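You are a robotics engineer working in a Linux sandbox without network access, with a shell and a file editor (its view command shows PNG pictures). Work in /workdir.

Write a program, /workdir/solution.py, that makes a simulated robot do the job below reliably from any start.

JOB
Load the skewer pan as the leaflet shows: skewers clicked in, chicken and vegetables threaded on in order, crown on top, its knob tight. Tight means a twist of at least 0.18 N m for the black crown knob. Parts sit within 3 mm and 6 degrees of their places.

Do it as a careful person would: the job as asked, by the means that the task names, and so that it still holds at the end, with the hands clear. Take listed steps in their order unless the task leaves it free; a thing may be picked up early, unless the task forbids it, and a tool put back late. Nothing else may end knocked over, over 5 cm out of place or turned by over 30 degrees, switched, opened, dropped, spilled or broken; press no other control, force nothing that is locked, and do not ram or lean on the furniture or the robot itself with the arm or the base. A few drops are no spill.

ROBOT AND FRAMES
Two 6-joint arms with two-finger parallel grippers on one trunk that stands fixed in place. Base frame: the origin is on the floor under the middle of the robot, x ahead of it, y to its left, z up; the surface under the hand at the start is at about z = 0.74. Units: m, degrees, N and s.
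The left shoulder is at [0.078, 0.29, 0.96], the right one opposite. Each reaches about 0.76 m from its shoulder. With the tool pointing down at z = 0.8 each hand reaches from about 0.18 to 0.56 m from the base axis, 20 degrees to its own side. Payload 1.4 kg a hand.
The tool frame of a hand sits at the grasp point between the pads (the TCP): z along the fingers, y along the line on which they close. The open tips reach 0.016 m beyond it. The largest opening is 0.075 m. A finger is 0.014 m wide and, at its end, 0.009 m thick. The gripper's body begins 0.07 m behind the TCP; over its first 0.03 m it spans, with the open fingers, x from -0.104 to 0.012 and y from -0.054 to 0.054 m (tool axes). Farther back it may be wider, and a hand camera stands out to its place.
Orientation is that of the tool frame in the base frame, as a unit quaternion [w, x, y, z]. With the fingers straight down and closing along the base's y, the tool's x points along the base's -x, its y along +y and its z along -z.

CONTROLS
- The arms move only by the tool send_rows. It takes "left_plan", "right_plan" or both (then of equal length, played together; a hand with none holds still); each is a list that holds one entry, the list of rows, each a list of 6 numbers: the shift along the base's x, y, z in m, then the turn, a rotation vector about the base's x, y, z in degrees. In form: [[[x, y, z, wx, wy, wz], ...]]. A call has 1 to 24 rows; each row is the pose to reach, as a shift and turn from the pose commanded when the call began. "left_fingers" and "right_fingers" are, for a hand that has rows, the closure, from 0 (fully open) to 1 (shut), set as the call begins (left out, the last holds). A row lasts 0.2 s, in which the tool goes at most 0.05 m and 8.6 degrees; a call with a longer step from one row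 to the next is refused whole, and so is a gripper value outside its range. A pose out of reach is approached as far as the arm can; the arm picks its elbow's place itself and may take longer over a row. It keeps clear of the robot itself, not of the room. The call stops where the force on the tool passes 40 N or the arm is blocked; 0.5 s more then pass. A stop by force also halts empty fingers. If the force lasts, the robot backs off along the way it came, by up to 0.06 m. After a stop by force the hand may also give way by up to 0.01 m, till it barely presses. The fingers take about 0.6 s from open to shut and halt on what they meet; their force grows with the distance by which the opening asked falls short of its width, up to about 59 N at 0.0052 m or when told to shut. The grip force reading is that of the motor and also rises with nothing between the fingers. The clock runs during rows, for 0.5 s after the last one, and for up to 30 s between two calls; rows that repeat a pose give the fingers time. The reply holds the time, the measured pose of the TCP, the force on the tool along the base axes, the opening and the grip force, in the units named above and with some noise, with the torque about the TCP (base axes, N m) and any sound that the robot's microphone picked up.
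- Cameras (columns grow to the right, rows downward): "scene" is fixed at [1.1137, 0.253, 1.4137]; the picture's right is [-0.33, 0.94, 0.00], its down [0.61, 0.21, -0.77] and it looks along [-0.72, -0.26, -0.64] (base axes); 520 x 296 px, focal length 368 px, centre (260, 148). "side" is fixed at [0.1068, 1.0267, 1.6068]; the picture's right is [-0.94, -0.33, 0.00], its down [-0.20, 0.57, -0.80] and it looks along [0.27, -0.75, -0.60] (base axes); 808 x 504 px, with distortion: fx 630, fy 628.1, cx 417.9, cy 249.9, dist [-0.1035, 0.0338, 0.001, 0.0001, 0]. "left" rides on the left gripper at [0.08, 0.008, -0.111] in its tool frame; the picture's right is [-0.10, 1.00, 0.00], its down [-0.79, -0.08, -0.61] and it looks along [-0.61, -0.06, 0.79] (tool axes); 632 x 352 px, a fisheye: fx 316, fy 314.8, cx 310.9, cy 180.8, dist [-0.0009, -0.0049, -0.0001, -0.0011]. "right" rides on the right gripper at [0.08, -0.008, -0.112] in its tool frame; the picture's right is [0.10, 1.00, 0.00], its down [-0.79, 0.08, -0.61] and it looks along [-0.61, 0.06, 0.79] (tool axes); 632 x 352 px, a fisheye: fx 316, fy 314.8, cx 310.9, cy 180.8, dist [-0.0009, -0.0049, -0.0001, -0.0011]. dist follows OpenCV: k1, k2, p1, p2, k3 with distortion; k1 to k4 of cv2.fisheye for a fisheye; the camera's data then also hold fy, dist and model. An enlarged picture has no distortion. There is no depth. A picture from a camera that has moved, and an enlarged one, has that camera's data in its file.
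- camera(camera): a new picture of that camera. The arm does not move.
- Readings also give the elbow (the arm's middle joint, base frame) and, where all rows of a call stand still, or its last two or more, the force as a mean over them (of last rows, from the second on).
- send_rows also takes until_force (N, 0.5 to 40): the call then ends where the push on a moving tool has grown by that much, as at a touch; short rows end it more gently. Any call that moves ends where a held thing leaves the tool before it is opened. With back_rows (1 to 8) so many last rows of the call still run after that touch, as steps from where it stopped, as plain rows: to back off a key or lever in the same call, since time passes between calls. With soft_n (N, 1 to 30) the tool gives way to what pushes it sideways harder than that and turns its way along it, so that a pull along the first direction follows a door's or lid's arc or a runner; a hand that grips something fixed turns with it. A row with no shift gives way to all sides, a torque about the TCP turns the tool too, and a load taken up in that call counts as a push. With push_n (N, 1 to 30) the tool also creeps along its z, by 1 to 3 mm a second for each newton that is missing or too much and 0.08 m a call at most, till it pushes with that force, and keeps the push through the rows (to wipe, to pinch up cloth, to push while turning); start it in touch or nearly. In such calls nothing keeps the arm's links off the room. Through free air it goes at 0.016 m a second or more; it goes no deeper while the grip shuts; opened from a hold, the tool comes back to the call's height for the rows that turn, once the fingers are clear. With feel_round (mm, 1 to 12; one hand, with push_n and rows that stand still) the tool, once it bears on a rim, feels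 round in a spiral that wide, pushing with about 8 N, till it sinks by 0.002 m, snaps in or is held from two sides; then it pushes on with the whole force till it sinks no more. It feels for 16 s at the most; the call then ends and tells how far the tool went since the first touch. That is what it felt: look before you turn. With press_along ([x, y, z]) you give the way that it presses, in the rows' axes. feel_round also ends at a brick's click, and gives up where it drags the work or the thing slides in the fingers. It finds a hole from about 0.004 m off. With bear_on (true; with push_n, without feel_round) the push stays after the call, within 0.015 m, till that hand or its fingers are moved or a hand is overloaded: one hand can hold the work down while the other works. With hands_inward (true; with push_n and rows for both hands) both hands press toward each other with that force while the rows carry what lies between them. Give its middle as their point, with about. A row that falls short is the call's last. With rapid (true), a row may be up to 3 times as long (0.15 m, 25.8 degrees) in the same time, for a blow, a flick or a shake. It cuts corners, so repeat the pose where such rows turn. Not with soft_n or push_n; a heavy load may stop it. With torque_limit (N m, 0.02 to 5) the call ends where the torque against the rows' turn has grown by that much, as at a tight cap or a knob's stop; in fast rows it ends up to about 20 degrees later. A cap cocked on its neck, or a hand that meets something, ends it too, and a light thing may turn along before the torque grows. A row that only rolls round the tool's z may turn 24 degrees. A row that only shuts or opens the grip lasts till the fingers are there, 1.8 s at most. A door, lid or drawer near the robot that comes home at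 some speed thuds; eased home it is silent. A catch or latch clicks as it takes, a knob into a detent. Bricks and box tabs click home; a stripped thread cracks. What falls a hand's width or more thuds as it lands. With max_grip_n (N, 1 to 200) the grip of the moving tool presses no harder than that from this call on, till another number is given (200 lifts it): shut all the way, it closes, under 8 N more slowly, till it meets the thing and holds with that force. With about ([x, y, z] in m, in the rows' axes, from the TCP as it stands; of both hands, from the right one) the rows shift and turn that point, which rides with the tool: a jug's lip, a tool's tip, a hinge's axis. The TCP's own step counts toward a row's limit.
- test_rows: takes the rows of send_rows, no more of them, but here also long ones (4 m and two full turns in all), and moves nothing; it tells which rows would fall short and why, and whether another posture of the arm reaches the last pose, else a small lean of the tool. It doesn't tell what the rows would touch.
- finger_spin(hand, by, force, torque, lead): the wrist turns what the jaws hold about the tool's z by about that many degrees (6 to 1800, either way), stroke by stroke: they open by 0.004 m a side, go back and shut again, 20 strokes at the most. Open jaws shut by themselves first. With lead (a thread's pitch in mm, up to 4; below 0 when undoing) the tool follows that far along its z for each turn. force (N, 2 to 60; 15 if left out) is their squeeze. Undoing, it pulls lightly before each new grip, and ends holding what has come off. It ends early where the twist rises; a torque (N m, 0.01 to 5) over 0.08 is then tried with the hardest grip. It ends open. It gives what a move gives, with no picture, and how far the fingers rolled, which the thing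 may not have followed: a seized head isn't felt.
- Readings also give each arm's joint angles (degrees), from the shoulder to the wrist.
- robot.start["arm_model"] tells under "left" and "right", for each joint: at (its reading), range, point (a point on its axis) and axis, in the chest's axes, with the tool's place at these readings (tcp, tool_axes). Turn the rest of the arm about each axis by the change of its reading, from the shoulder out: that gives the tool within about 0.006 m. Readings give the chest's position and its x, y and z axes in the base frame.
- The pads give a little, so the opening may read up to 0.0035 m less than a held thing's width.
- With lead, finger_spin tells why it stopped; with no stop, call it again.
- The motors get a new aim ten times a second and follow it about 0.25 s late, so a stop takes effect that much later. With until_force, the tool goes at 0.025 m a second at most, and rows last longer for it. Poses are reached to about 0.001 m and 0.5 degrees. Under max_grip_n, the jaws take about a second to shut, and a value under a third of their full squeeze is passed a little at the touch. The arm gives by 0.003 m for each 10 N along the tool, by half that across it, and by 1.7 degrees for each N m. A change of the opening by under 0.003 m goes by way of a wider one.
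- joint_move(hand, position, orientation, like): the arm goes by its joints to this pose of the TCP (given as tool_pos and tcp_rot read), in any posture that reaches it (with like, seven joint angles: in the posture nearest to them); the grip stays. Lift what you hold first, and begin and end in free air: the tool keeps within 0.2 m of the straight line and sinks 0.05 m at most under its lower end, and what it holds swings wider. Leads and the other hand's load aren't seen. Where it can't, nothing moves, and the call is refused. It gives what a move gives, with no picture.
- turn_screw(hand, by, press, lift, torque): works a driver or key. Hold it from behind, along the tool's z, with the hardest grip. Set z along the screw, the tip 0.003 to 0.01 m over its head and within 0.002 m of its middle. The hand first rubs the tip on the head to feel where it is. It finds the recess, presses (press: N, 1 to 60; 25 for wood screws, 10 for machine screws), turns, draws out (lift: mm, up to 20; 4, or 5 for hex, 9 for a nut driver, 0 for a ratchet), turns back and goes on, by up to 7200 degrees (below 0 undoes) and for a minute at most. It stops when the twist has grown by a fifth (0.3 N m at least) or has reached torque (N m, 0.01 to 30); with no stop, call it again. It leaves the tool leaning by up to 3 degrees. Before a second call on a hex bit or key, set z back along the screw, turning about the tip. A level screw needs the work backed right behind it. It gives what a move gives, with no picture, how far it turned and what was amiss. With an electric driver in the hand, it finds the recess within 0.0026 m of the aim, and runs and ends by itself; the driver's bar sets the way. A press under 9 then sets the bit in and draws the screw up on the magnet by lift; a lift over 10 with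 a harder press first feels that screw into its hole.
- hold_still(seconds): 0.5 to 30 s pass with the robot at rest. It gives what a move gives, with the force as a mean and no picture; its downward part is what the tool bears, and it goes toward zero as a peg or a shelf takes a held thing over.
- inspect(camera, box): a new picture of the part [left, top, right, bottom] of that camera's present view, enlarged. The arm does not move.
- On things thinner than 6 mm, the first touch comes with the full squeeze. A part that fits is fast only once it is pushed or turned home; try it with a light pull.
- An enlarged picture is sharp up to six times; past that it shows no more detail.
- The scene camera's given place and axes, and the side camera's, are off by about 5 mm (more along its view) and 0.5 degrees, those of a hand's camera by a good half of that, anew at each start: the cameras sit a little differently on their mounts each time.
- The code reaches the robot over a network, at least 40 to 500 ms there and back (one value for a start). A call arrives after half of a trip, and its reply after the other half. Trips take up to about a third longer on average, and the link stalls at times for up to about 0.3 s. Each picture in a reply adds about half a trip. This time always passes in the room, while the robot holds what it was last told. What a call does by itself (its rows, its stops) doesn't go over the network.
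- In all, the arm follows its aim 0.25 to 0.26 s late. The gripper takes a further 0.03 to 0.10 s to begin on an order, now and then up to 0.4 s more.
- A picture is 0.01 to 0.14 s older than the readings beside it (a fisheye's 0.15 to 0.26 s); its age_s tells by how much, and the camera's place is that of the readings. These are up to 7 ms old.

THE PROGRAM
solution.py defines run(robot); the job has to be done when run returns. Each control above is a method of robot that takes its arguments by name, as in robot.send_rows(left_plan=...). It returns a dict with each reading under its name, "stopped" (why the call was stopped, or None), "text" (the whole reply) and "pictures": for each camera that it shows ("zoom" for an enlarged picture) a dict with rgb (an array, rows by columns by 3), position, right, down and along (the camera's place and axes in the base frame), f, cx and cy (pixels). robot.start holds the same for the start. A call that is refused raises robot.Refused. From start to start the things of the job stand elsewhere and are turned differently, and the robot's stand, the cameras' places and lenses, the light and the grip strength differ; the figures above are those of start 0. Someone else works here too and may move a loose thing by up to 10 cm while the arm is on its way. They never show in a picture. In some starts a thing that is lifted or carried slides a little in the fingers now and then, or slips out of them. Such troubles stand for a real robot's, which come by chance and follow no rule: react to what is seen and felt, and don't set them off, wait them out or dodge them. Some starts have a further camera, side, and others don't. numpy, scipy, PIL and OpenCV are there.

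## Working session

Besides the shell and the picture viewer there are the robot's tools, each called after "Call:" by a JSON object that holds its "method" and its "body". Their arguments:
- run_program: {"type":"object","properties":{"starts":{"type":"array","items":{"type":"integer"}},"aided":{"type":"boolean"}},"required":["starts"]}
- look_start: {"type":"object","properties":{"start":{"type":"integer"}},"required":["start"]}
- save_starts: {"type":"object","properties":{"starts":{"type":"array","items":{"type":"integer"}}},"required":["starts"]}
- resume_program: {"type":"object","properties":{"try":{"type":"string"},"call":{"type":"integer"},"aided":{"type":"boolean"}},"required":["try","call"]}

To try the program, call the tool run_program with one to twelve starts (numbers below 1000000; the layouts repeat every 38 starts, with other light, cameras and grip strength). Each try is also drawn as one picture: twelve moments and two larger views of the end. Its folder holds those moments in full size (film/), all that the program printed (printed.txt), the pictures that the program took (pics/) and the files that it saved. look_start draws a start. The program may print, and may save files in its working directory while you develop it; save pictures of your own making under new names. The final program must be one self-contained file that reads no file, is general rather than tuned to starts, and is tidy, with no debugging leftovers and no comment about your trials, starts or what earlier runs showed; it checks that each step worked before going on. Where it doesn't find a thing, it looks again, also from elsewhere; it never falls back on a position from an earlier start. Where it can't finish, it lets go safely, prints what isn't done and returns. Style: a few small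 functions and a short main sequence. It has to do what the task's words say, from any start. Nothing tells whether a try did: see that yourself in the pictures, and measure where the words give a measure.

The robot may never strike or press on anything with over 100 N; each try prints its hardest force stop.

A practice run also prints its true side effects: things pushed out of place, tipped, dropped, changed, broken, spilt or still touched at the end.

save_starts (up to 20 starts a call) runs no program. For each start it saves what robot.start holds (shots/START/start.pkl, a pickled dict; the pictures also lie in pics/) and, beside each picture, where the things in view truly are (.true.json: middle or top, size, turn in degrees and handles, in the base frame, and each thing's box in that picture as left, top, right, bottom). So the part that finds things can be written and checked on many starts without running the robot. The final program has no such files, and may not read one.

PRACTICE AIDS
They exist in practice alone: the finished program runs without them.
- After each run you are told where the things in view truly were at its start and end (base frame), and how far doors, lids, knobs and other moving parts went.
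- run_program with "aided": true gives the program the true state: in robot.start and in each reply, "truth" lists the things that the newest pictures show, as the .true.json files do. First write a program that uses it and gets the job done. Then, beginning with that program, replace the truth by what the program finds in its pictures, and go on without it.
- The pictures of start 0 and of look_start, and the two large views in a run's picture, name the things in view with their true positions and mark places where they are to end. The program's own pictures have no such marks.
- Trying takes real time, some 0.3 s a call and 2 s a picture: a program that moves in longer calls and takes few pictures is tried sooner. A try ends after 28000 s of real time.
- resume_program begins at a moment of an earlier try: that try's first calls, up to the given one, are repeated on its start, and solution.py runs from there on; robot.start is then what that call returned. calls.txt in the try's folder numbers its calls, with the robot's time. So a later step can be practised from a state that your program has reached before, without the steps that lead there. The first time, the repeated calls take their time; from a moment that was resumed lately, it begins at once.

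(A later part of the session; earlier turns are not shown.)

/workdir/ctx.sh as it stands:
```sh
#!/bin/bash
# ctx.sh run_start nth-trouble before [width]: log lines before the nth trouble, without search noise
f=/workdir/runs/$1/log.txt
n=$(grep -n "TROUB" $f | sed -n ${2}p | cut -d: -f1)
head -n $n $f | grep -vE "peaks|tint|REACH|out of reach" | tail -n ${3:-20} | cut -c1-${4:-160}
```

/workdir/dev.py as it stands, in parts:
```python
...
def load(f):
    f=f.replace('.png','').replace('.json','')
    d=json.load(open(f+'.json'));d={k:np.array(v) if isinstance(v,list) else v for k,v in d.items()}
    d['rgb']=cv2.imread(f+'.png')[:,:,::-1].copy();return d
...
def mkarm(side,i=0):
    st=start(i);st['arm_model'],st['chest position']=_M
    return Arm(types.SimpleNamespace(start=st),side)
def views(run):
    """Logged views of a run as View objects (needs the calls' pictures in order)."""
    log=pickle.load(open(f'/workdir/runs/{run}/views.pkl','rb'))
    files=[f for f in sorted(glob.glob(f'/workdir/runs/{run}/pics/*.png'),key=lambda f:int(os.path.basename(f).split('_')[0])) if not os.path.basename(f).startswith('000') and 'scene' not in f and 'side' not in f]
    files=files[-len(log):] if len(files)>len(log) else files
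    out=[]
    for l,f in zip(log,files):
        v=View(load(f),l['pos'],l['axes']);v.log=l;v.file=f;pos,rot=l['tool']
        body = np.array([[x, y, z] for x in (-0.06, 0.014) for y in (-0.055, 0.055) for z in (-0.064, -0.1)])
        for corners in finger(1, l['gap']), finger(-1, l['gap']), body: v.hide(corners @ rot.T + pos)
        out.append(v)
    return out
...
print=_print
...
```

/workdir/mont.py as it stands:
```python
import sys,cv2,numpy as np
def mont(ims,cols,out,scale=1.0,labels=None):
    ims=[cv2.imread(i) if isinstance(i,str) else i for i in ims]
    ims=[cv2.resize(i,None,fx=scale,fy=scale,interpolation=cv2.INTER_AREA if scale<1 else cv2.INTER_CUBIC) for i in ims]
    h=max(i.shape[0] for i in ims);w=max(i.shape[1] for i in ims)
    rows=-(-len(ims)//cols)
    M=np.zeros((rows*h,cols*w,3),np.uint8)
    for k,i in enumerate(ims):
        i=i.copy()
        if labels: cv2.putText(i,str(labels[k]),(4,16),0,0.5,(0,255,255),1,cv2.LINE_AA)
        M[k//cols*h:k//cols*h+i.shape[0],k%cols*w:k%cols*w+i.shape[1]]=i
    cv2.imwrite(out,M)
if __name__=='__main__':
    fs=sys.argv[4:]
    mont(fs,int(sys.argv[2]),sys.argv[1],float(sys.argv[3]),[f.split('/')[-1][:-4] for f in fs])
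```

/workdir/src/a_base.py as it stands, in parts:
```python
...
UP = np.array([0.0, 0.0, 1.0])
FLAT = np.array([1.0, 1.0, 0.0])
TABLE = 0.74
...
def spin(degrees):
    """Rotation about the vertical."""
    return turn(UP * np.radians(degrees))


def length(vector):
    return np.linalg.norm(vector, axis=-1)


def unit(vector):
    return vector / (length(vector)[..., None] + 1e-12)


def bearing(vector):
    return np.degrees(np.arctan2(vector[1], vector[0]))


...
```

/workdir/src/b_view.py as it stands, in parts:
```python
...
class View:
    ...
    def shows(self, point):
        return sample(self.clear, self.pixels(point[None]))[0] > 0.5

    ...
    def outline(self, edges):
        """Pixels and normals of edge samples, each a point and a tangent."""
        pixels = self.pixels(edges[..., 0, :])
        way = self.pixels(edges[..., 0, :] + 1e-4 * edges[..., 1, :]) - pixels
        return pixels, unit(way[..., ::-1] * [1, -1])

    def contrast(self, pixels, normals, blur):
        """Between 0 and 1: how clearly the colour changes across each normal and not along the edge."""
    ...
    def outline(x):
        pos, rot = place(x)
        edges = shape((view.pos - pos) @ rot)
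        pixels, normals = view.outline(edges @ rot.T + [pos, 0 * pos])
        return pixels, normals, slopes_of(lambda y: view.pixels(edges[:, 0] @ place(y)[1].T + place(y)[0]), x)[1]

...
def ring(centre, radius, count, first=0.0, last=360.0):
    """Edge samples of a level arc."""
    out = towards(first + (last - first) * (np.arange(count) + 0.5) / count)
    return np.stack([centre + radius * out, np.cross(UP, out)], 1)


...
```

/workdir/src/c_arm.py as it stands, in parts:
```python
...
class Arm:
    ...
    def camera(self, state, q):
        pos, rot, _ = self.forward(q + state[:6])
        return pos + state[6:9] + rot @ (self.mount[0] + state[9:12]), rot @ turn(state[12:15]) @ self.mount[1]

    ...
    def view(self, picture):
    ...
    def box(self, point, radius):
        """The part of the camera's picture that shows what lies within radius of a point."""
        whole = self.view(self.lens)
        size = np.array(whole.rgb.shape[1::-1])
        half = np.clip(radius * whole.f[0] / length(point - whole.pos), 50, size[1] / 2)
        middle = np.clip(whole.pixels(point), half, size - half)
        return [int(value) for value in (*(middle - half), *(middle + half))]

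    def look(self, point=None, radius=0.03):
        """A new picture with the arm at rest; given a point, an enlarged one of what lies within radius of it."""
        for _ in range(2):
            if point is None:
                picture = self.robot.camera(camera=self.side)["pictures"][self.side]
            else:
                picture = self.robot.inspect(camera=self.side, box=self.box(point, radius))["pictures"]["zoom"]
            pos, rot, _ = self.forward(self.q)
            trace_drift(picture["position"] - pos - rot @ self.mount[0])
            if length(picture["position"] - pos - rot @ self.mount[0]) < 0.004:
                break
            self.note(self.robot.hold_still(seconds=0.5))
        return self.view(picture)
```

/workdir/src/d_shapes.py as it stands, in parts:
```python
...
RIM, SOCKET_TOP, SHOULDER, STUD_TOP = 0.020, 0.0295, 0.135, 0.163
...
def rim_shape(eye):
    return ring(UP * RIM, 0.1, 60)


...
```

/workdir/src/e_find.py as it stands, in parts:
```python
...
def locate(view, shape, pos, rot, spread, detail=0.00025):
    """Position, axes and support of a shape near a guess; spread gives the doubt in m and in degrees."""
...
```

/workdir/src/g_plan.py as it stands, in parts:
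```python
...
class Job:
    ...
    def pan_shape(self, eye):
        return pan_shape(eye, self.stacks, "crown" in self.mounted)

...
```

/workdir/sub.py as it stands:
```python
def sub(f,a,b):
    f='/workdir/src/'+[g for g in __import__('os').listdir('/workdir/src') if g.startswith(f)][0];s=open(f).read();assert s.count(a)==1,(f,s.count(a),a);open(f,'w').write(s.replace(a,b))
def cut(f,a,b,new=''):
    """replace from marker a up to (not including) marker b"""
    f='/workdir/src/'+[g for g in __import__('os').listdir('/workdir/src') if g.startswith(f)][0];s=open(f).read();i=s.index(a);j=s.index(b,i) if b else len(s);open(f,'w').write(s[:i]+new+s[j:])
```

View /workdir/pics/m.png

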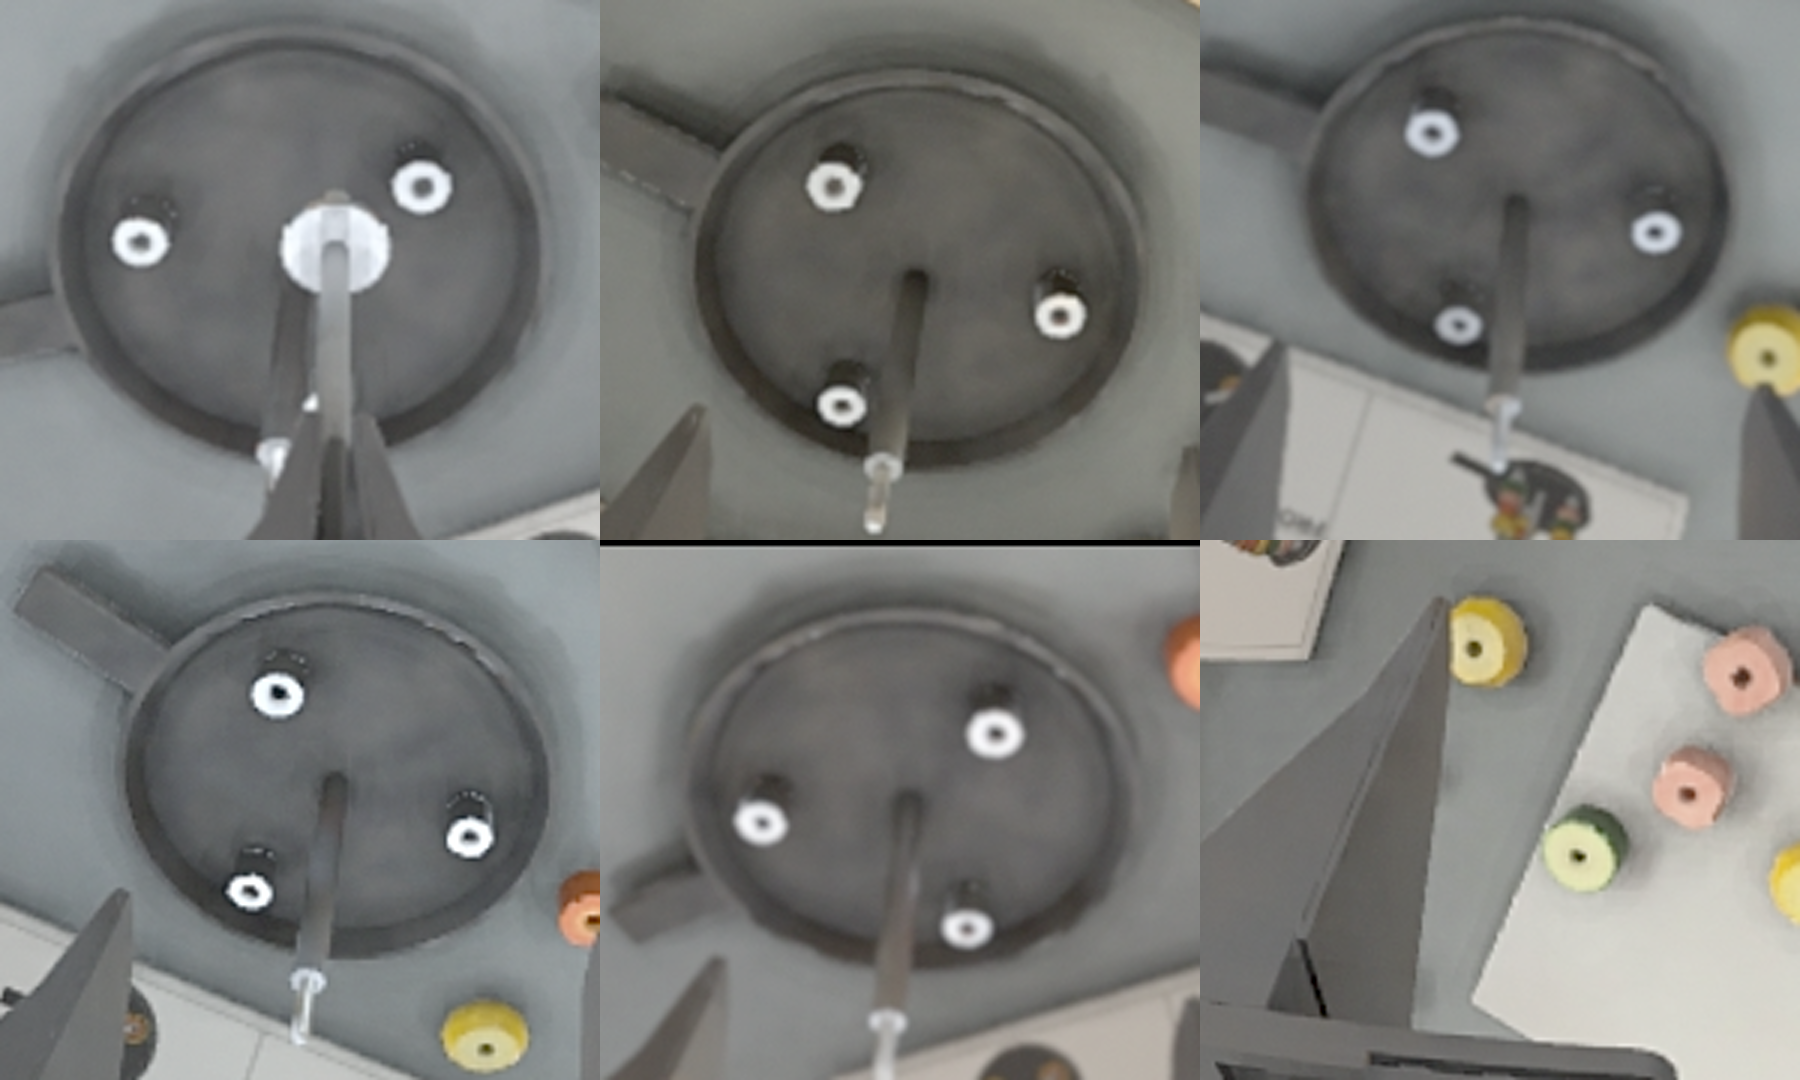

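```bash
cd /workdir && cat > rim2.py <<'E'
from dev import *
def norim(eye):
    e=pan_shape(eye,[-1]*3,False);return e[length(e[:,0]*FLAT)<.095]
def full(eye): return pan_shape(eye,[-1]*3,False)
def only(eye): return rim_shape(eye)
for run in sorted(os.path.basename(d) for d in glob.glob('runs/043_*')):
    V=views(run);out=[]
    vs=[v for v in V if v.log['side']=='right' and not v.log['zoom']]
    n=0
    for v,nxt in zip(vs,vs[1:]):
        st=nxt.log['state']
        if st[15]==0 or n>=5: continue
        c=np.r_[st[15:17],TABLE]
        if not v.shows(c+UP*.03): continue
        A=mkarm('right');A.mount=A.mount
        p,r,s=locate(v,full,c,spin(st[17]),[.012,.012,.012,2,2,3])
        if s<.33: continue
        n+=1
        p2,r2,s2=locate(v,norim,p,r,[.003,.003,.01,2,2,3])
        p2,r2,s2=locate(v,norim,p2,r2,[.003,.003,.01,2,2,3])
        # camera height in the pan frame
        h1=((v.pos-p)@r);h2=((v.pos-p2)@r2)
        # rim radius offsets seen from the rimless fit
        e=ring(UP*RIM,.1,12,bearing(h2),bearing(h2)+360);res=[]
        for k in range(12):
            rr=np.arange(.09,.108,.00025);ee=np.stack([ring(UP*RIM,x,5,bearing(h2)+30*k-15,bearing(h2)+30*k+15) for x in rr])
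            px,nn=v.outline(ee@r2.T+[p2,0*p2]);cc=v.contrast(px,nn,.8).mean(1);res.append('%3.0f/%1.0f'%(rr[cc.argmax()]*1000,min(9,cc.max()*10)))
        print(run[4:],'%.2f %.2f'%(s,s2),'dist %.1f'%((length(h1)-length(h2))*1000),np.round((h1-h2)*1000),*res)
E
timeout 500 python rim2.py
```

```text
start106 0.65 0.84 dist 3.2 [-4.00 -1.00  3.00]  96/7  96/7  96/7  96/8  96/8  96/8  96/8  96/7  96/8  96/8  95/5  96/7
start106 0.59 0.88 dist 18.4 [-21.00   5.00   9.00] 100/7  93/7  95/7  96/8  95/6  96/8  94/4  97/7  95/7  95/7  95/6 100/7
start106 0.52 0.87 dist 13.5 [-12.00  12.00   5.00] 100/8 100/8  96/6  96/6  96/6  96/4  98/5  95/8  95/7  96/7  96/7  95/6
start106 0.70 0.76 dist 0.6 [-3.00  0.00 -3.00] 100/8  95/5 100/7  96/7  98/7  96/8  97/6  96/8  97/7  96/7  94/6 100/6
start106 0.56 0.77 dist 15.0 [-13.00 -11.00   8.00]  95/7  95/7  96/8  96/8  96/8  96/7  96/6  95/8  96/7  96/5 100/7 100/7
start79 0.71 0.82 dist 1.1 [ 1.00 -0.00  1.00]  95/7  95/7  95/7  95/7  95/7  96/8  96/7  96/7  96/7  95/8  95/7  95/7
start79 0.73 0.86 dist 0.4 [-1.00 -1.00 -0.00]  96/8  95/8  96/7  96/7  96/8  96/8  98/6  96/7  96/7  96/7  96/7  94/6
start79 0.72 0.80 dist 0.4 [-2.00  2.00 -1.00]  96/8  96/7  94/6  96/8  96/7  96/8  97/6  96/8  96/7  96/7  96/7  96/7
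start79 0.73 0.77 dist -0.1 [-2.00 -2.00 -3.00] 101/8 101/8  91/5  96/6  97/8  98/8  98/6  97/8  98/8  96/7  94/6 101/6
start79 0.77 0.83 dist -0.1 [-0.00 -0.00 -0.00]  96/7  96/7  96/7  96/8  96/8  98/7  98/6  96/7  96/8  96/7  96/6 100/5
start80 0.53 0.78 dist 14.7 [  5.00 -10.00  10.00]  96/7  95/7  96/7  96/8  96/8  97/7  95/2  98/3  96/7  97/8  97/7  96/6
start80 0.53 0.74 dist 15.8 [-6.00 -5.00 14.00]  95/7  94/6  96/7  96/7  96/7  96/8  96/2  96/3  97/7  96/7  96/7  96/6
start80 0.51 0.90 dist 13.6 [-2.00 -1.00 16.00]  94/7  96/7  96/7  96/8  95/7  94/7  90/0  94/3  97/7  96/7  96/7  93/6
start80 0.53 0.72 dist 11.1 [  5.00 -10.00   6.00]  96/8  96/7  96/6  97/8  96/8  96/8  99/2  98/3  97/7  97/7  97/6  96/7
start80 0.53 0.84 dist 15.9 [ 13.00 -12.00   8.00]  95/6  94/7  96/7  96/8  95/8  96/8  96/2  95/3  96/7  96/7  96/7  95/7
start81 0.36 0.41 dist 14.2 [ -5.00 -12.00  26.00] 108/3  93/1 104/0 108/5 108/4 108/1 108/1  90/2 108/4  90/1  90/1  98/2
start81 0.36 0.41 dist 0.4 [-11.00 -21.00 -18.00]  90/6  90/5  98/1  90/5 100/6 108/7  93/5 108/6  98/6  90/5  93/4  90/6
start81 0.49 0.21 dist 23.8 [-12.00   9.00  33.00]  90/3 106/4  96/5  90/4  91/1  93/0  90/2  90/0  94/1  91/3  98/3 108/4
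start81 0.39 0.30 dist 2.1 [ 4.00 -4.00 -1.00] 100/7 100/6  94/6  96/7  99/8  98/3  97/7  97/8  95/8  95/8  95/7 100/7
start81 0.61 0.69 dist 10.2 [10.00 -2.00 10.00]  90/0  90/0  90/0  90/0  90/0  90/0  90/0  92/6  97/6  95/5  97/4  98/3
start82 0.40 0.33 dist -0.6 [ 4.00 -1.00  1.00] 101/8  96/5 100/6  96/7  98/8 101/8 102/7 101/8 100/7  96/8  96/7  95/6
start83 0.34 0.35 dist 1.4 [1.00 1.00 2.00] 100/8 100/7  98/7  95/6  90/7  90/4  90/1  96/3  91/6  96/6  97/6 105/7
start83 0.34 0.24 dist -1.1 [-1.00  3.00 -3.00]  90/0 103/0  99/4  93/2 104/2  93/3 105/4  98/3  90/0  90/0  90/0  90/0
start83 0.37 0.46 dist 3.7 [ 2.00 -4.00  4.00]  90/0  90/0  90/0  90/0  90/0  90/0  92/1 102/5  98/1  95/4  90/5  98/2
start83 0.53 0.55 dist -0.2 [ 6.00 -0.00 -4.00]  97/8  96/6  96/6  96/7  98/6  96/8 100/7 102/5  98/6  96/7  96/7 102/7
start83 0.51 0.53 dist 0.4 [ 7.00 -9.00 -9.00] 101/8 101/8  94/6  99/6  92/8  94/5  92/6  92/8  95/6  96/7  95/7  97/7
start84 0.49 0.69 dist 14.2 [ 6.00 -3.00 16.00]  96/7  96/6  96/5  90/0  94/5  95/8  94/8  95/8  95/8  96/8  96/7  96/6
start84 0.37 0.42 dist -0.1 [1.00 1.00 1.00] 100/5 100/5  90/4  90/6  96/7  98/8 101/6 103/8  99/7  95/7  94/5  99/5
start84 0.42 0.41 dist 3.2 [ 9.00  1.00 10.00] 101/5 100/5  90/4  91/5  99/7 101/8 103/6 103/8  99/8  95/7  94/5 100/5
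start84 0.66 0.77 dist 2.3 [-4.00 -1.00  1.00]  95/7  95/6  95/7  96/7  97/8  98/8  92/2  90/0  90/0  96/4  96/6  95/6
start84 0.67 0.75 dist 2.7 [-6.00  2.00 -1.00]  95/7  94/6  94/6  95/7  97/7  96/8  97/6  96/8  95/8  95/8  95/7  94/6
start85 0.67 0.78 dist 0.5 [-3.00  1.00 -0.00]  94/6  94/7  94/8  92/7  91/7  99/1  90/0  90/0  96/6  96/7  94/6  94/7
start85 0.65 0.78 dist 1.1 [-4.00  1.00 -2.00] 100/7  94/6  93/6  95/7  96/7  95/6  97/5  96/7  99/7  96/7  95/7  95/6
start85 0.72 0.81 dist -0.0 [-1.00  1.00 -2.00] 100/8 100/7  94/7  95/7  94/7  97/8  98/5  95/6  98/7  96/5  95/5  96/6
start85 0.66 0.75 dist 0.9 [-4.00  1.00 -4.00]  99/6 100/5  94/4  94/6  97/7  94/6 107/7  94/7  97/7  97/7  94/6 100/7
start85 0.71 0.80 dist 0.4 [-2.00 -0.00 -1.00] 101/7  95/6  94/6  95/6  95/7  96/7  98/6  96/8  96/8  96/7  95/6 101/7
start86 0.45 0.70 dist 0.8 [16.00 -4.00  4.00]  91/6  94/6  94/8  95/7  96/7 101/1  90/0  97/0  94/7  94/7  93/6  94/6
start86 0.55 0.66 dist 3.8 [-9.00  2.00 -1.00]  99/6  93/6  94/6  94/7  94/7  94/7  95/6  96/7  94/7  95/7  95/7  99/6
start86 0.58 0.59 dist 3.0 [-4.00  8.00 -3.00] 100/7  99/7  92/5  94/6  94/6  94/7  94/5  94/7  94/6  95/6  94/6  95/7
start86 0.56 0.57 dist 1.3 [ -9.00   5.00 -10.00]  99/6  99/6  99/6  94/6  95/8  93/7  95/4  92/8  94/7  94/6  93/5 100/5
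start86 0.57 0.66 dist 3.5 [-9.00 -4.00 -3.00] 100/7  94/6  94/6  94/6  95/7  93/7  96/5  93/7  93/7  95/7 100/5 100/7
start87 0.75 0.86 dist 1.7 [-0.00 -1.00  2.00]  95/7  95/8  94/4  90/0  90/0  96/3  96/8  96/8  95/8  95/7  95/8  95/7
start87 0.76 0.82 dist 1.4 [-3.00  1.00 -0.00] 100/7  94/7  95/5  95/7  96/7  96/7  97/5  96/7  96/7  96/8  95/7  94/7
start87 0.76 0.89 dist 0.9 [-0.00  1.00  0.00]  94/7  94/7  96/6  96/7  95/6  96/6  96/5  95/8  95/7  95/7  95/7  94/7
start87 0.74 0.83 dist 1.0 [-2.00 -1.00  0.00] 100/8  94/7  95/7  96/7  96/7  96/8  98/7  96/8  95/8  95/7  95/6  95/7
start87 0.68 0.79 dist 0.2 [ 1.00 -2.00 -1.00] 101/7  94/7 100/6  96/7  96/7  96/7  98/6  96/8  95/7  95/8  96/7  95/7
start88 0.34 0.39 dist 4.1 [-4.00 -7.00  1.00] 103/7  98/4  96/6  91/6  90/2  98/1  97/3 103/1  90/4  98/6 102/6 103/7
start88 0.39 0.30 dist 16.4 [-13.00   5.00  17.00]  90/0  90/0 101/1  98/4 100/4  90/3 105/2 105/2  90/1  92/3  90/3  90/0
start88 0.37 0.31 dist 10.3 [-9.00 14.00 18.00]  90/0  90/0  90/0  94/4  93/8  96/5  96/6  94/7  90/3 107/3  90/0  90/0
start89 0.86 0.88 dist 1.1 [-1.00 -1.00  1.00]  96/7  96/8 100/0  90/0  90/0  90/0  90/0  90/0  90/1  96/7  96/7 100/7
start89 0.56 0.51 dist 8.5 [10.00 -4.00  7.00]  90/0  90/0  90/0  90/0  90/0  90/0  90/0  92/7  93/3  97/3 105/4  99/2
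start89 0.34 0.43 dist 4.8 [  0.00 -11.00  -0.00]  90/0  92/4  94/4  98/3  97/1  90/0  90/0  90/0  90/0  90/0  90/0  90/0
start89 0.35 0.42 dist 1.8 [ 2.00 -2.00  0.00]  90/6  92/5  95/0  99/0 108/1 107/3 100/3  90/1 105/1  95/2  98/5  93/6
start89 0.37 0.32 dist 13.3 [ 4.00  1.00 18.00] 105/3 108/6  99/5  94/7  98/2  90/4  90/4  95/2  90/7  96/6  98/4 108/5
```

```bash
cd /workdir && cat > rim3.py <<'E'
from dev import *
def norim(eye):
    e=pan_shape(eye,[-1]*3,False);return e[length(e[:,0]*FLAT)<.09]
def mk(*rings): return lambda eye: np.vstack([norim(eye)]+[ring(UP*RIM,r,n) for r,n in rings])
def near(eye):
    b=bearing(eye);return np.vstack([norim(eye),ring(UP*RIM,.096,40,b+50,b+310)])
S=dict(out=mk((.1,60)),inn=mk((.096,60)),inn36=mk((.096,36)),both=mk((.096,40),(.1,20)),far=near,none=norim)
tot={k:[] for k in S}
for run in sorted(os.path.basename(d) for d in glob.glob('runs/04[23]_*')):
    V=views(run)
    vs=[v for v in V if v.log['side']=='right']
    sel=[]
    for v,nxt in zip(vs,vs[1:]):
        if v.log['zoom']: break
        if np.any(nxt.log['state'][:6]!=v.log['state'][:6]): sel.append((v,nxt.log['state']))
    sel=sel[:6];line_=run[4:]
    res={k:[] for k in S}
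    for v,st in sel:
        c=np.r_[st[15:17],TABLE]
        p0,r0,s=locate(v,S['out'],c,spin(st[17]),[.012,.012,.012,2,2,3])
        fits=[locate(v,norim,p0+unit(v.pos-p0)*d,r0,[.003,.003,.004,2,2,2]) for d in (-.006,0,.006,.012,.018)]
        p,r,s=max(fits,key=lambda f:f[2]);ref=(v.pos-p)@r
        for k,sh in S.items():
            for d in (-.012,0,.012):
                a,b,s2=locate(v,sh,p+unit(v.pos-p)*d+[.003,-.002,0],spin(1.5)@r,[.012,.012,.012,2,2,3]);h=(v.pos-a)@b
                res[k].append(((length(h)-length(ref))*1000,length(h-ref)*1000,s2))
    for k in S:
        a=np.array(res[k]);tot[k]+=res[k];line_+=' | %s %4.1f %4.1f %.2f'%(k,a[:,0].mean(),np.abs(a[:,0]).max(),a[:,2].mean())
    print(line_,flush=True)
for k in S:
    a=np.array(tot[k]);print(k,'mean %.1f sd %.1f  >5: %d/%d  pos %.1f sup %.2f'%(a[:,0].mean(),a[:,0].std(),(abs(a[:,0])>5).sum(),len(a),a[:,1].mean(),a[:,2].mean()))
E
timeout 560 python rim3.py
```

```text
start77 | out  0.7 16.2 0.80 | inn -0.4  5.3 0.82 | inn36 -0.8  6.0 0.84 | both -0.5  5.5 0.82 | far -1.2  6.9 0.83 | none -1.1  6.8 0.88
start106 | out  2.4 18.7 0.70 | inn  1.2  3.0 0.82 | inn36  0.7  3.3 0.82 | both  0.7  3.5 0.78 | far  0.5  3.9 0.84 | none -0.7  4.7 0.84
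start79 | out  3.1 18.0 0.70 | inn -0.4 15.9 0.80 | inn36  0.2  5.7 0.80 | both  0.2  4.6 0.77 | far  0.2  5.0 0.81 | none -0.0  4.6 0.82
start80 | out  1.6 13.9 0.04 | inn  1.6 17.9 0.04 | inn36  1.4 16.7 0.04 | both  1.9 21.3 0.04 | far  2.5 17.5 0.04 | none  1.8 13.9 0.05
start81 | out  6.8 23.2 0.30 | inn  7.0 23.4 0.32 | inn36  6.3 20.4 0.32 | both  7.1 23.6 0.31 | far  5.7 20.7 0.34 | none  1.6 35.7 0.33
start82 | out  1.6 16.4 0.13 | inn  0.5 16.3 0.14 | inn36  0.0 15.5 0.13 | both  1.3 15.2 0.13 | far  2.1 18.6 0.13 | none  1.7 21.0 0.14
start83 | out  3.7 18.4 0.19 | inn -0.6 22.9 0.19 | inn36  0.2 19.3 0.18 | both -0.3 20.4 0.18 | far -0.1 22.4 0.19 | none  4.6 22.2 0.20
start84 | out  3.9 16.8 0.56 | inn  3.6 14.0 0.65 | inn36  2.6 13.9 0.63 | both  2.2 13.5 0.59 | far  3.8 15.4 0.65 | none -0.3 12.4 0.63
start85 | out  2.4 18.6 0.64 | inn  2.0  4.3 0.73 | inn36  1.4  3.9 0.74 | both  1.6  3.4 0.71 | far  1.4  4.0 0.74 | none -0.0  2.6 0.77
start86 | out  3.9 17.2 0.54 | inn  5.3  7.0 0.62 | inn36  4.4  6.9 0.60 | both  3.8  5.9 0.57 | far  5.0  7.7 0.62 | none  0.5  4.8 0.62
start87 | out  6.3 18.6 0.67 | inn  1.9  3.5 0.81 | inn36  1.4  2.9 0.81 | both  1.5  2.8 0.77 | far  1.3  2.7 0.82 | none  0.1  2.1 0.83
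start88 | out  0.4 25.1 0.08 | inn  0.4 19.5 0.07 | inn36  1.0 18.1 0.08 | both  0.9 22.4 0.07 | far -0.0 17.0 0.07 | none  1.1 22.0 0.08
start89 | out  1.5 16.1 0.02 | inn  1.7 15.9 0.02 | inn36  1.5 16.1 0.02 | both  1.5 16.0 0.02 | far  1.6 16.0 0.03 | none  1.5 16.1 0.03
out mean 2.9 sd 8.1  >5: 85/219  pos 11.5 sup 0.41
inn mean 1.9 sd 7.6  >5: 82/219  pos 10.6 sup 0.46
inn36 mean 1.6 sd 7.4  >5: 83/219  pos 10.2 sup 0.46
both mean 1.7 sd 7.4  >5: 78/219  pos 9.8 sup 0.44
far mean 1.8 sd 7.3  >5: 80/219  pos 10.4 sup 0.47
none mean 0.8 sd 8.0  >5: 72/219  pos 10.6 sup 0.48
```

```bash
cd /workdir && ls runs/043_start80/pics/*.png | head -12; head -24 runs/043_start80/calls.txt | cut -c1-110; python -c "
import pickle;print([l['n'] for l in pickle.load(open('runs/043_start80/views.pkl','rb'))][:12])"; for d in runs/043_*; do echo $d $(grep -c hold_still $d/calls.txt); done
```

```text
runs/043_start80/pics/000_left.png
runs/043_start80/pics/000_right.png
runs/043_start80/pics/000_scene.png
runs/043_start80/pics/000_side.png
runs/043_start80/pics/007_right.png
runs/043_start80/pics/010_right.png
runs/043_start80/pics/013_right.png
runs/043_start80/pics/016_right.png
runs/043_start80/pics/018_right.png
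runs/043_start80/pics/021_right.png
runs/043_start80/pics/023_right.png
runs/043_start80/pics/025_zoom.png
1 1.1 s send_rows
2 2.1 s send_rows
3 5.4 s send_rows
4 10.6 s send_rows
5 10.8 s camera
6 16.7 s send_rows
7 16.8 s camera
8 22.5 s send_rows
9 22.6 s camera
10 28.1 s send_rows
11 28.2 s camera
12 32.2 s send_rows
13 32.3 s camera
14 38.0 s send_rows
15 38.2 s camera
16 39.4 s hold_still
17 39.5 s camera
18 40.8 s hold_still
19 41.7 s inspect
20 42.9 s hold_still
21 43.1 s inspect
22 44.3 s hold_still
23 46.9 s inspect
24 48.0 s inspect
[5, 7, 9, 11, 13, 18, 22, 23, 24, 25, 27, 30]
runs/043_start106 0
runs/043_start79 0
runs/043_start80 12
runs/043_start81 1
runs/043_start82 6
runs/043_start83 4
runs/043_start84 0
runs/043_start85 0
runs/043_start86 0
runs/043_start87 0
runs/043_start88 7
runs/043_start89 9
```

```bash
cd /workdir && python - <<'E'
import glob,re,numpy as np
for d in sorted(glob.glob('runs/043_*')):
    L=open(d+'/log.txt').read().split('\n');out=[]
    for i,l in enumerate(L):
        if 'DRIFT' in l:
            v=np.array([float(x) for x in re.findall(r'-?\d+\.\d',l)])
            if np.linalg.norm(v)>4: out.append(l.strip()[6:]+('>'+L[i+1].strip()[6:] if 'DRIFT' in L[i+1] else '>ok'))
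    print(d[-8:],sum('LATE' in l for l in L),len(out),out[:3])
E
grep -h LATE runs/043_*/log.txt | cut -c1-120 | head; cat runs/043_start80/pics/007_right.json | head -c 900
```

```text
start106 4 1 ['[ 1.0 -2.6  2.9]>ok']
_start79 5 0 []
_start80 0 12 ['[-0.6  4.5 -0.7]>[-0.5  4.4 -0.6]', '[-0.5  4.4 -0.6]>ok', '[-0.6  4.2 -0.9]>[-1.0  3.9 -0.3]']
_start81 2 1 ['[ 3.8 -1.4 -0.0]>[ 2.7 -1.6  0.5]']
_start82 5 6 ['[-0.5 -4.1 -0.8]>[-0.3 -4.0 -0.4]', '[-0.3 -4.0 -0.4]>ok', '[-0.2 -3.7 -2.6]>[-0.5 -4.0 -2.5]']
_start83 6 4 ['[-1.8 -2.7 -3.0]>[-1.9 -2.6 -1.7]', '[ 2.2 -3.0 -1.8]>[ 2.1 -3.0 -2.0]', '[ 2.1 -3.0 -2.0]>ok']
_start84 14 0 []
_start85 4 0 []
_start86 3 0 []
_start87 3 0 []
_start88 8 7 ['[-3.5 -1.9 -1.2]>[-3.2 -1.2 -0.5]', '[-3.9 -0.6  0.7]>[-3.7 -0.4  0.9]', '[-4.1 -0.5  0.5]>[-3.8 -0.6  0.3]']
_start89 6 9 ['[ 0.2  4.1 -0.5]>[ 0.3  4.4 -0.5]', '[ 0.3  4.4 -0.5]>ok', '[ 0.6  4.1 -0.4]>ok']
  LATE [-0.2 -0.8  0.8 -2.5 -0.5 -0.2] t 223.7 p [ 344.9 -146.1 1019.4] F [10.3, 3.5, 3.5] gap 0.0042 []
  LATE [-0.2  0.9 -2.2  1.3 -0.0 -0.2] t 717.5 p [397.9 114.1 830.1] F [0.9, 0.6, 3.5] gap 0.0647 []
  LATE [ 0.0 -0.0  2.4 -1.1 -0.0 -0.0] t 885.2 p [560.7  81.4 878.6] F [-14.8, 7.4, -1.4] gap 0.073 []
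  LATE [ 0.1 -1.5  2.1 -1.5 -0.1  0.1] t 1006.4 p [ 520.6   97.5 1046.4] F [-13.3, 2.6, -6.0] gap 0.073 []
  LATE [ 0.0  0.0  0.2  2.5 -0.5 -0.1] t 184.7 p [ 489.5  120.0 1052.1] F [-13.9, 2.0, -8.1] gap 0.075 []
  LATE [-0.1 -2.1  0.4  0.1 -0.2 -0.1] t 1149.5 p [242.8 516.4 992.6] F [0.5, 0.1, -2.6] gap 0.0696 []
  LATE [-0.3 -3.5 -0.5  0.4  0.0  0.1] t 1225.3 p [589.9 276.6 794.8] F [15.0, -0.6, -1.8] gap 0.0578 []
  LATE [-0.7  0.1  2.2 -0.2 -0.0 -0.8] t 1267.4 p [ 248.3  517.1 1008.1] F [5.7, 7.5, 3.3] gap 0.0546 []
  LATE [ 0.1 -2.1  2.6 -1.4  0.0  0.2] t 1673.9 p [484.4 -68.3 943.6] F [-14.8, -4.6, -5.3] gap 0.0502 []
  LATE [ 0.1 -1.1  2.2 -1.4 -0.2  0.2] t 154.6 p [ 479.3  121.9 1051.0] F [-8.3, 1.9, -4.3] gap 0.0748 []
{"position": [0.484, -0.3015, 1.1836], "right": [-0.9065, -0.422, -0.0157], "down": [-0.4162, 0.8867, 0.2012], "along": [-0.071, 0.1889, -0.9795], "f": 316.0, "cx": 310.9, "cy": 180.8, "fy": 314.8, "dist": [-0.0009, -0.0049, -0.0001, -0.0011], "model": "fisheye", "age_s": 0.196}
```

```bash
cd /workdir && python - <<'E'
s=open('src/c_arm.py').read()
i=s.index('    def look(self, point=None')
s=s[:i]+'''    def look(self, point=None, radius=0.03):
        """A new picture; given a point, an enlarged one of what lies within radius of it."""
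        if point is None:
            return self.view(self.robot.camera(camera=self.side)["pictures"][self.side])
        return self.view(self.robot.inspect(camera=self.side, box=self.box(point, radius))["pictures"]["zoom"])
'''
open('src/c_arm.py','w').write(s)
s=open('dev.py').read()
s=s.replace("    files=files[-len(log):] if len(files)>len(log) else files\n","""    cs=[int(l.split()[0]) for l in open(f'/workdir/runs/{run}/calls.txt') if l.split()[-1] in ('camera','inspect')]
    files=[files[np.searchsorted(cs,l['n'],'right')-1] for l in log] if len(files)!=len(log) else files
""")
open('dev.py','w').write(s)
E
sed -i "s/glob.glob('runs\/04\[23\]_\*')/glob.glob('runs\/043_start8[012389]')/" rim3.py; timeout 560 python rim3.py
```

```text
start80 | out  5.7 18.3 0.64 | inn  1.3  2.1 0.80 | inn36  1.1  1.8 0.80 | both  1.0  1.6 0.76 | far  0.8  1.4 0.83 | none -0.3  1.3 0.83
start81 | out  1.5  4.6 0.73 | inn  1.6  4.4 0.76 | inn36  1.4  4.2 0.78 | both  1.4  4.1 0.74 | far  1.1  3.8 0.78 | none  0.7  3.4 0.81
start82 | out  3.1 17.2 0.71 | inn  0.6  3.0 0.80 | inn36  0.4  2.7 0.81 | both  0.4  2.7 0.77 | far  0.1  3.2 0.82 | none -0.3  3.3 0.83
start83 | out  0.1  4.5 0.73 | inn  1.2  6.1 0.82 | inn36  1.0  5.7 0.82 | both  0.7  5.5 0.78 | far  1.2  5.8 0.81 | none  0.1  4.9 0.83
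start88 | out  3.3 18.2 0.64 | inn  1.6  2.7 0.78 | inn36  1.1  2.3 0.77 | both  0.9  1.9 0.74 | far  0.9  2.1 0.78 | none -0.6  2.9 0.79
start89 | out  3.0 16.3 0.73 | inn  1.6  3.8 0.82 | inn36  1.6  3.8 0.83 | both  1.5  3.6 0.80 | far  1.2  3.6 0.83 | none  0.5  2.9 0.86
out mean 2.6 sd 5.1  >5: 14/102  pos 5.0 sup 0.70
inn mean 1.3 sd 1.5  >5: 2/102  pos 2.2 sup 0.80
inn36 mean 1.1 sd 1.4  >5: 1/102  pos 1.9 sup 0.80
both mean 1.0 sd 1.3  >5: 1/102  pos 1.8 sup 0.77
far mean 0.9 sd 1.4  >5: 2/102  pos 2.1 sup 0.81
none mean 0.0 sd 1.4  >5: 0/102  pos 1.3 sup 0.82
```

```bash
cd /workdir && python - <<'E'
from sub import *
sub('d_','''    return ring(UP * RIM, 0.1, 60)''','''    """The inner edge of the rim, which shows best, and the outer one."""
    return np.vstack([ring(UP * RIM, 0.0957, 40), ring(UP * RIM, 0.1, 20)])''')
E
grep -n rim_shape src/*.py; ./ctx.sh 043_start84 3 60 190 | grep -vE 'DRIFT|peaks' | tail -70
```

```text
src/d_shapes.py:48:def rim_shape(eye):
src/d_shapes.py:61:    parts, columns = [rim_shape(eye), flanks(eye, ORIGIN, [(0.006, 0.03), (0.006, SHOULDER)], 12)], [(UP * SHOULDER, 0.005, SHOULDER)]
src/f_search.py:94:    matches = chart.matches(rim_shape, 1, 1.5 * blurred((chart.light < 0.8) * chart.clear, 0.12), 0.22)
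src/f_search.py:96:        pos, rot, support = locate(view, rim_shape, guess, np.eye(3), [0.012, 0.012, 0.008, 2, 2, 0.01])
  hold t 1578.7 off [-0.0  0.0 -0.4] tilt [-0.3 -0.3] in hand [ 3.3 -0.3 22.6] F [12.7, 4.5, 3.7] gap 0.0317
  pulled t 1580.8 err [ 0.1 -0.4  5.7] [-0.2  0.1  0.1] F [-12.1, -6.4, -4.2] gap 0.0317 []
  [554] knob 0.82 [476.9 -96.6 917.3] [ 0.1 -0.1 75.1]
  [555] pan 0.53 [477.8 -96.6 740.8] [  0.1  -0.1 -87.1]
  hold t 1584.3 off [-0.5  0.1 13.5] tilt [ 0.2 -0.1] in hand [ 3.3 -0.3 22.5] F [14.7, 6.7, 3.2] gap 0.0317
  [556] knob 0.82 [477.0 -97.0 911.1] [-0.0  0.2 75.0]
  [557] pan 0.54 [477.0 -96.4 739.8] [ -0.0  -0.0 -87.0]
  hold t 1587.2 off [-0.1 -0.6  8.3] tilt [0.1 0.1] in hand [ 3.3 -0.3 22.5] F [14.4, 5.2, 2.9] gap 0.0317
  [558] knob 0.82 [475.7 -96.8 902.1] [-0.2 -0.3 75.2]
  [559] pan 0.51 [476.1 -96.3 739.4] [ -0.1   0.0 -86.9]
  hold t 1590.0 off [-0.7 -0.6 -0.4] tilt [-0.5 -0.1] in hand [ 3.3 -0.3 22.6] F [12.4, 4.3, 4.2] gap 0.0317
  pulled t 1592.2 err [0.4 0.6 8.4] [ 0.1 -0.0 -0.1] F [-11.2, -5.5, -4.1] gap 0.0317 []
  [560] knob 0.84 [473.4 -98.1 916.5] [-0.2  0.0 75.3]
  [561] pan 0.53 [477.5 -96.4 740.7] [  0.1  -0.0 -87.0]
  hold t 1595.9 off [-2.3 -0.2 12.8] tilt [0.0 0.2] in hand [ 3.3 -0.3 22.6] F [12.7, 5.1, 2.2] gap 0.0317
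  [562] knob 0.82 [476.1 -95.8 916.1] [-0.3 -0.5 75.7]
  [563] pan 0.53 [477.0 -96.7 740.0] [ -0.0  -0.0 -87.1]
  hold t 1598.8 off [ 0.5  2.3 13.1] tilt [-0.5 -0.0] in hand [ 3.3 -0.4 22.6] F [12.4, 5.3, 3.1] gap 0.0317
  [564] knob 0.84 [474.1 -97.2 907.3] [ 0.3  0.3 75.7]
  [565] pan 0.53 [476.9 -96.1 739.9] [  0.0   0.0 -87.0]
  hold t 1601.9 off [-1.3  0.4  4.4] tilt [ 0.4 -0.1] in hand [ 3.3 -0.3 22.6] F [13.7, 5.8, 2.9] gap 0.0317
  [566] knob 0.80 [476.8 -97.3 914.8] [-0.1 -0.2 75.6]
  [567] pan 0.56 [477.1 -96.3 739.9] [  0.0  -0.0 -87.0]
  hold t 1605.0 off [ 1.2  0.5 11.8] tilt [-0.2 -0.1] in hand [ 3.3 -0.3 22.6] F [12.3, 4.5, 3.7] gap 0.0317
  [568] knob 0.82 [475.8 -97.3 908.4] [ 0.4  0.3 75.2]
  [569] pan 0.52 [476.6 -96.4 739.9] [ -0.0   0.0 -87.0]
  hold t 1608.0 off [0.5 0.5 5.5] tilt [ 0.4 -0.2] in hand [ 3.3 -0.3 22.5] F [13.5, 5.9, 4.0] gap 0.0317
  [570] knob 0.84 [475.8 -98.4 902.3] [ 0.2 -0.5 75.0]
  [571] pan 0.50 [477.7 -97.4 739.8] [ -0.0  -0.1 -87.1]
  hold t 1610.3 off [-1.8 -1.1 -0.5] tilt [-0.2 -0.5] in hand [ 3.3 -0.2 22.5] F [11.9, 4.7, 5.0] gap 0.0317
  pulled t 1612.8 err [-0.8  0.3  4.9] [-0.1  0.1 -0.0] F [-8.6, -3.6, -1.3] gap 0.0317 []
  [572] knob 0.80 [478.9 -97.1 915.1] [-0.1  0.2 74.8]
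  [573] pan 0.53 [476.7 -95.9 740.4] [  0.0   0.0 -87.0]
  hold t 1616.3 off [ 0.7 -2.5 11.7] tilt [0.1 0.2] in hand [ 3.1 -0.2 22.7] F [14.9, 5.6, 4.7] gap 0.0317
  [574] knob 0.83 [479.2 -96.7 909.7] [ 0.3 -0.4 75.0]
  [575] pan 0.53 [477.1 -96.6 740.0] [  0.0   0.0 -87.0]
  hold t 1619.2 off [ 0.6 -1.5  6.7] tilt [-0.1 -0.4] in hand [ 3.0 -0.2 22.9] F [14.1, 4.8, 3.7] gap 0.0317
  [576] knob 0.82 [479.1 -96.0 914.2] [-0.0 -0.5 74.9]
  [577] pan 0.52 [477.0 -96.6 740.2] [  0.0  -0.0 -87.1]
  hold t 1622.3 off [ 0.7 -0.8 11.0] tilt [-0.3 -0.2] in hand [ 2.8 -0.2 23.0] F [13.4, 4.5, 3.8] gap 0.0317
  [578] knob 0.83 [478.7 -94.5 910.5] [-0.1 -0.0 75.6]
  [579] pan 0.52 [476.6 -96.6 739.6] [ -0.1   0.0 -87.0]
  hold t 1625.6 off [0.6 0.7 7.9] tilt [-0.1  0.1] in hand [ 2.6 -0.2 23.2] F [14.1, 6.1, 4.2] gap 0.0317
  [580] knob 0.82 [477.8 -95.2 902.3] [-0.2 -0.7 75.0]
  [581] pan 0.52 [477.6 -96.6 740.3] [  0.1  -0.0 -87.1]
  hold t 1628.0 off [ 0.4  1.5 -1.0] tilt [-0.6 -0.2] in hand [ 2.5 -0.1 23.4] F [13.2, 4.7, 5.7] gap 0.0317
  pulled t 1630.1 err [-0.1  0.5  3.1] [-0.4  0.5  0.2] F [-13.8, -6.4, -5.2] gap 0.0317 []
   SOUND 827 ['heard: thud']
STEP tight 1633.7
plan tighten 60 [(20, 26)]
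  [582] pan 0.45 [477.9 -94.2 740.1] [  0.1  -0.0 -87.1]
  [583] knob 0.22 [477.5 -94.7 885.2] [ 0.0 -0.0  2.1]
  knob height 6.0 pan -87.1 t 1637.4 p [476.6 -97.1 941.6] F [-12.6, -4.1, -4.2] gap 0.0498 []
TROUBLE Looking again, as the fingers have missed the knob
```

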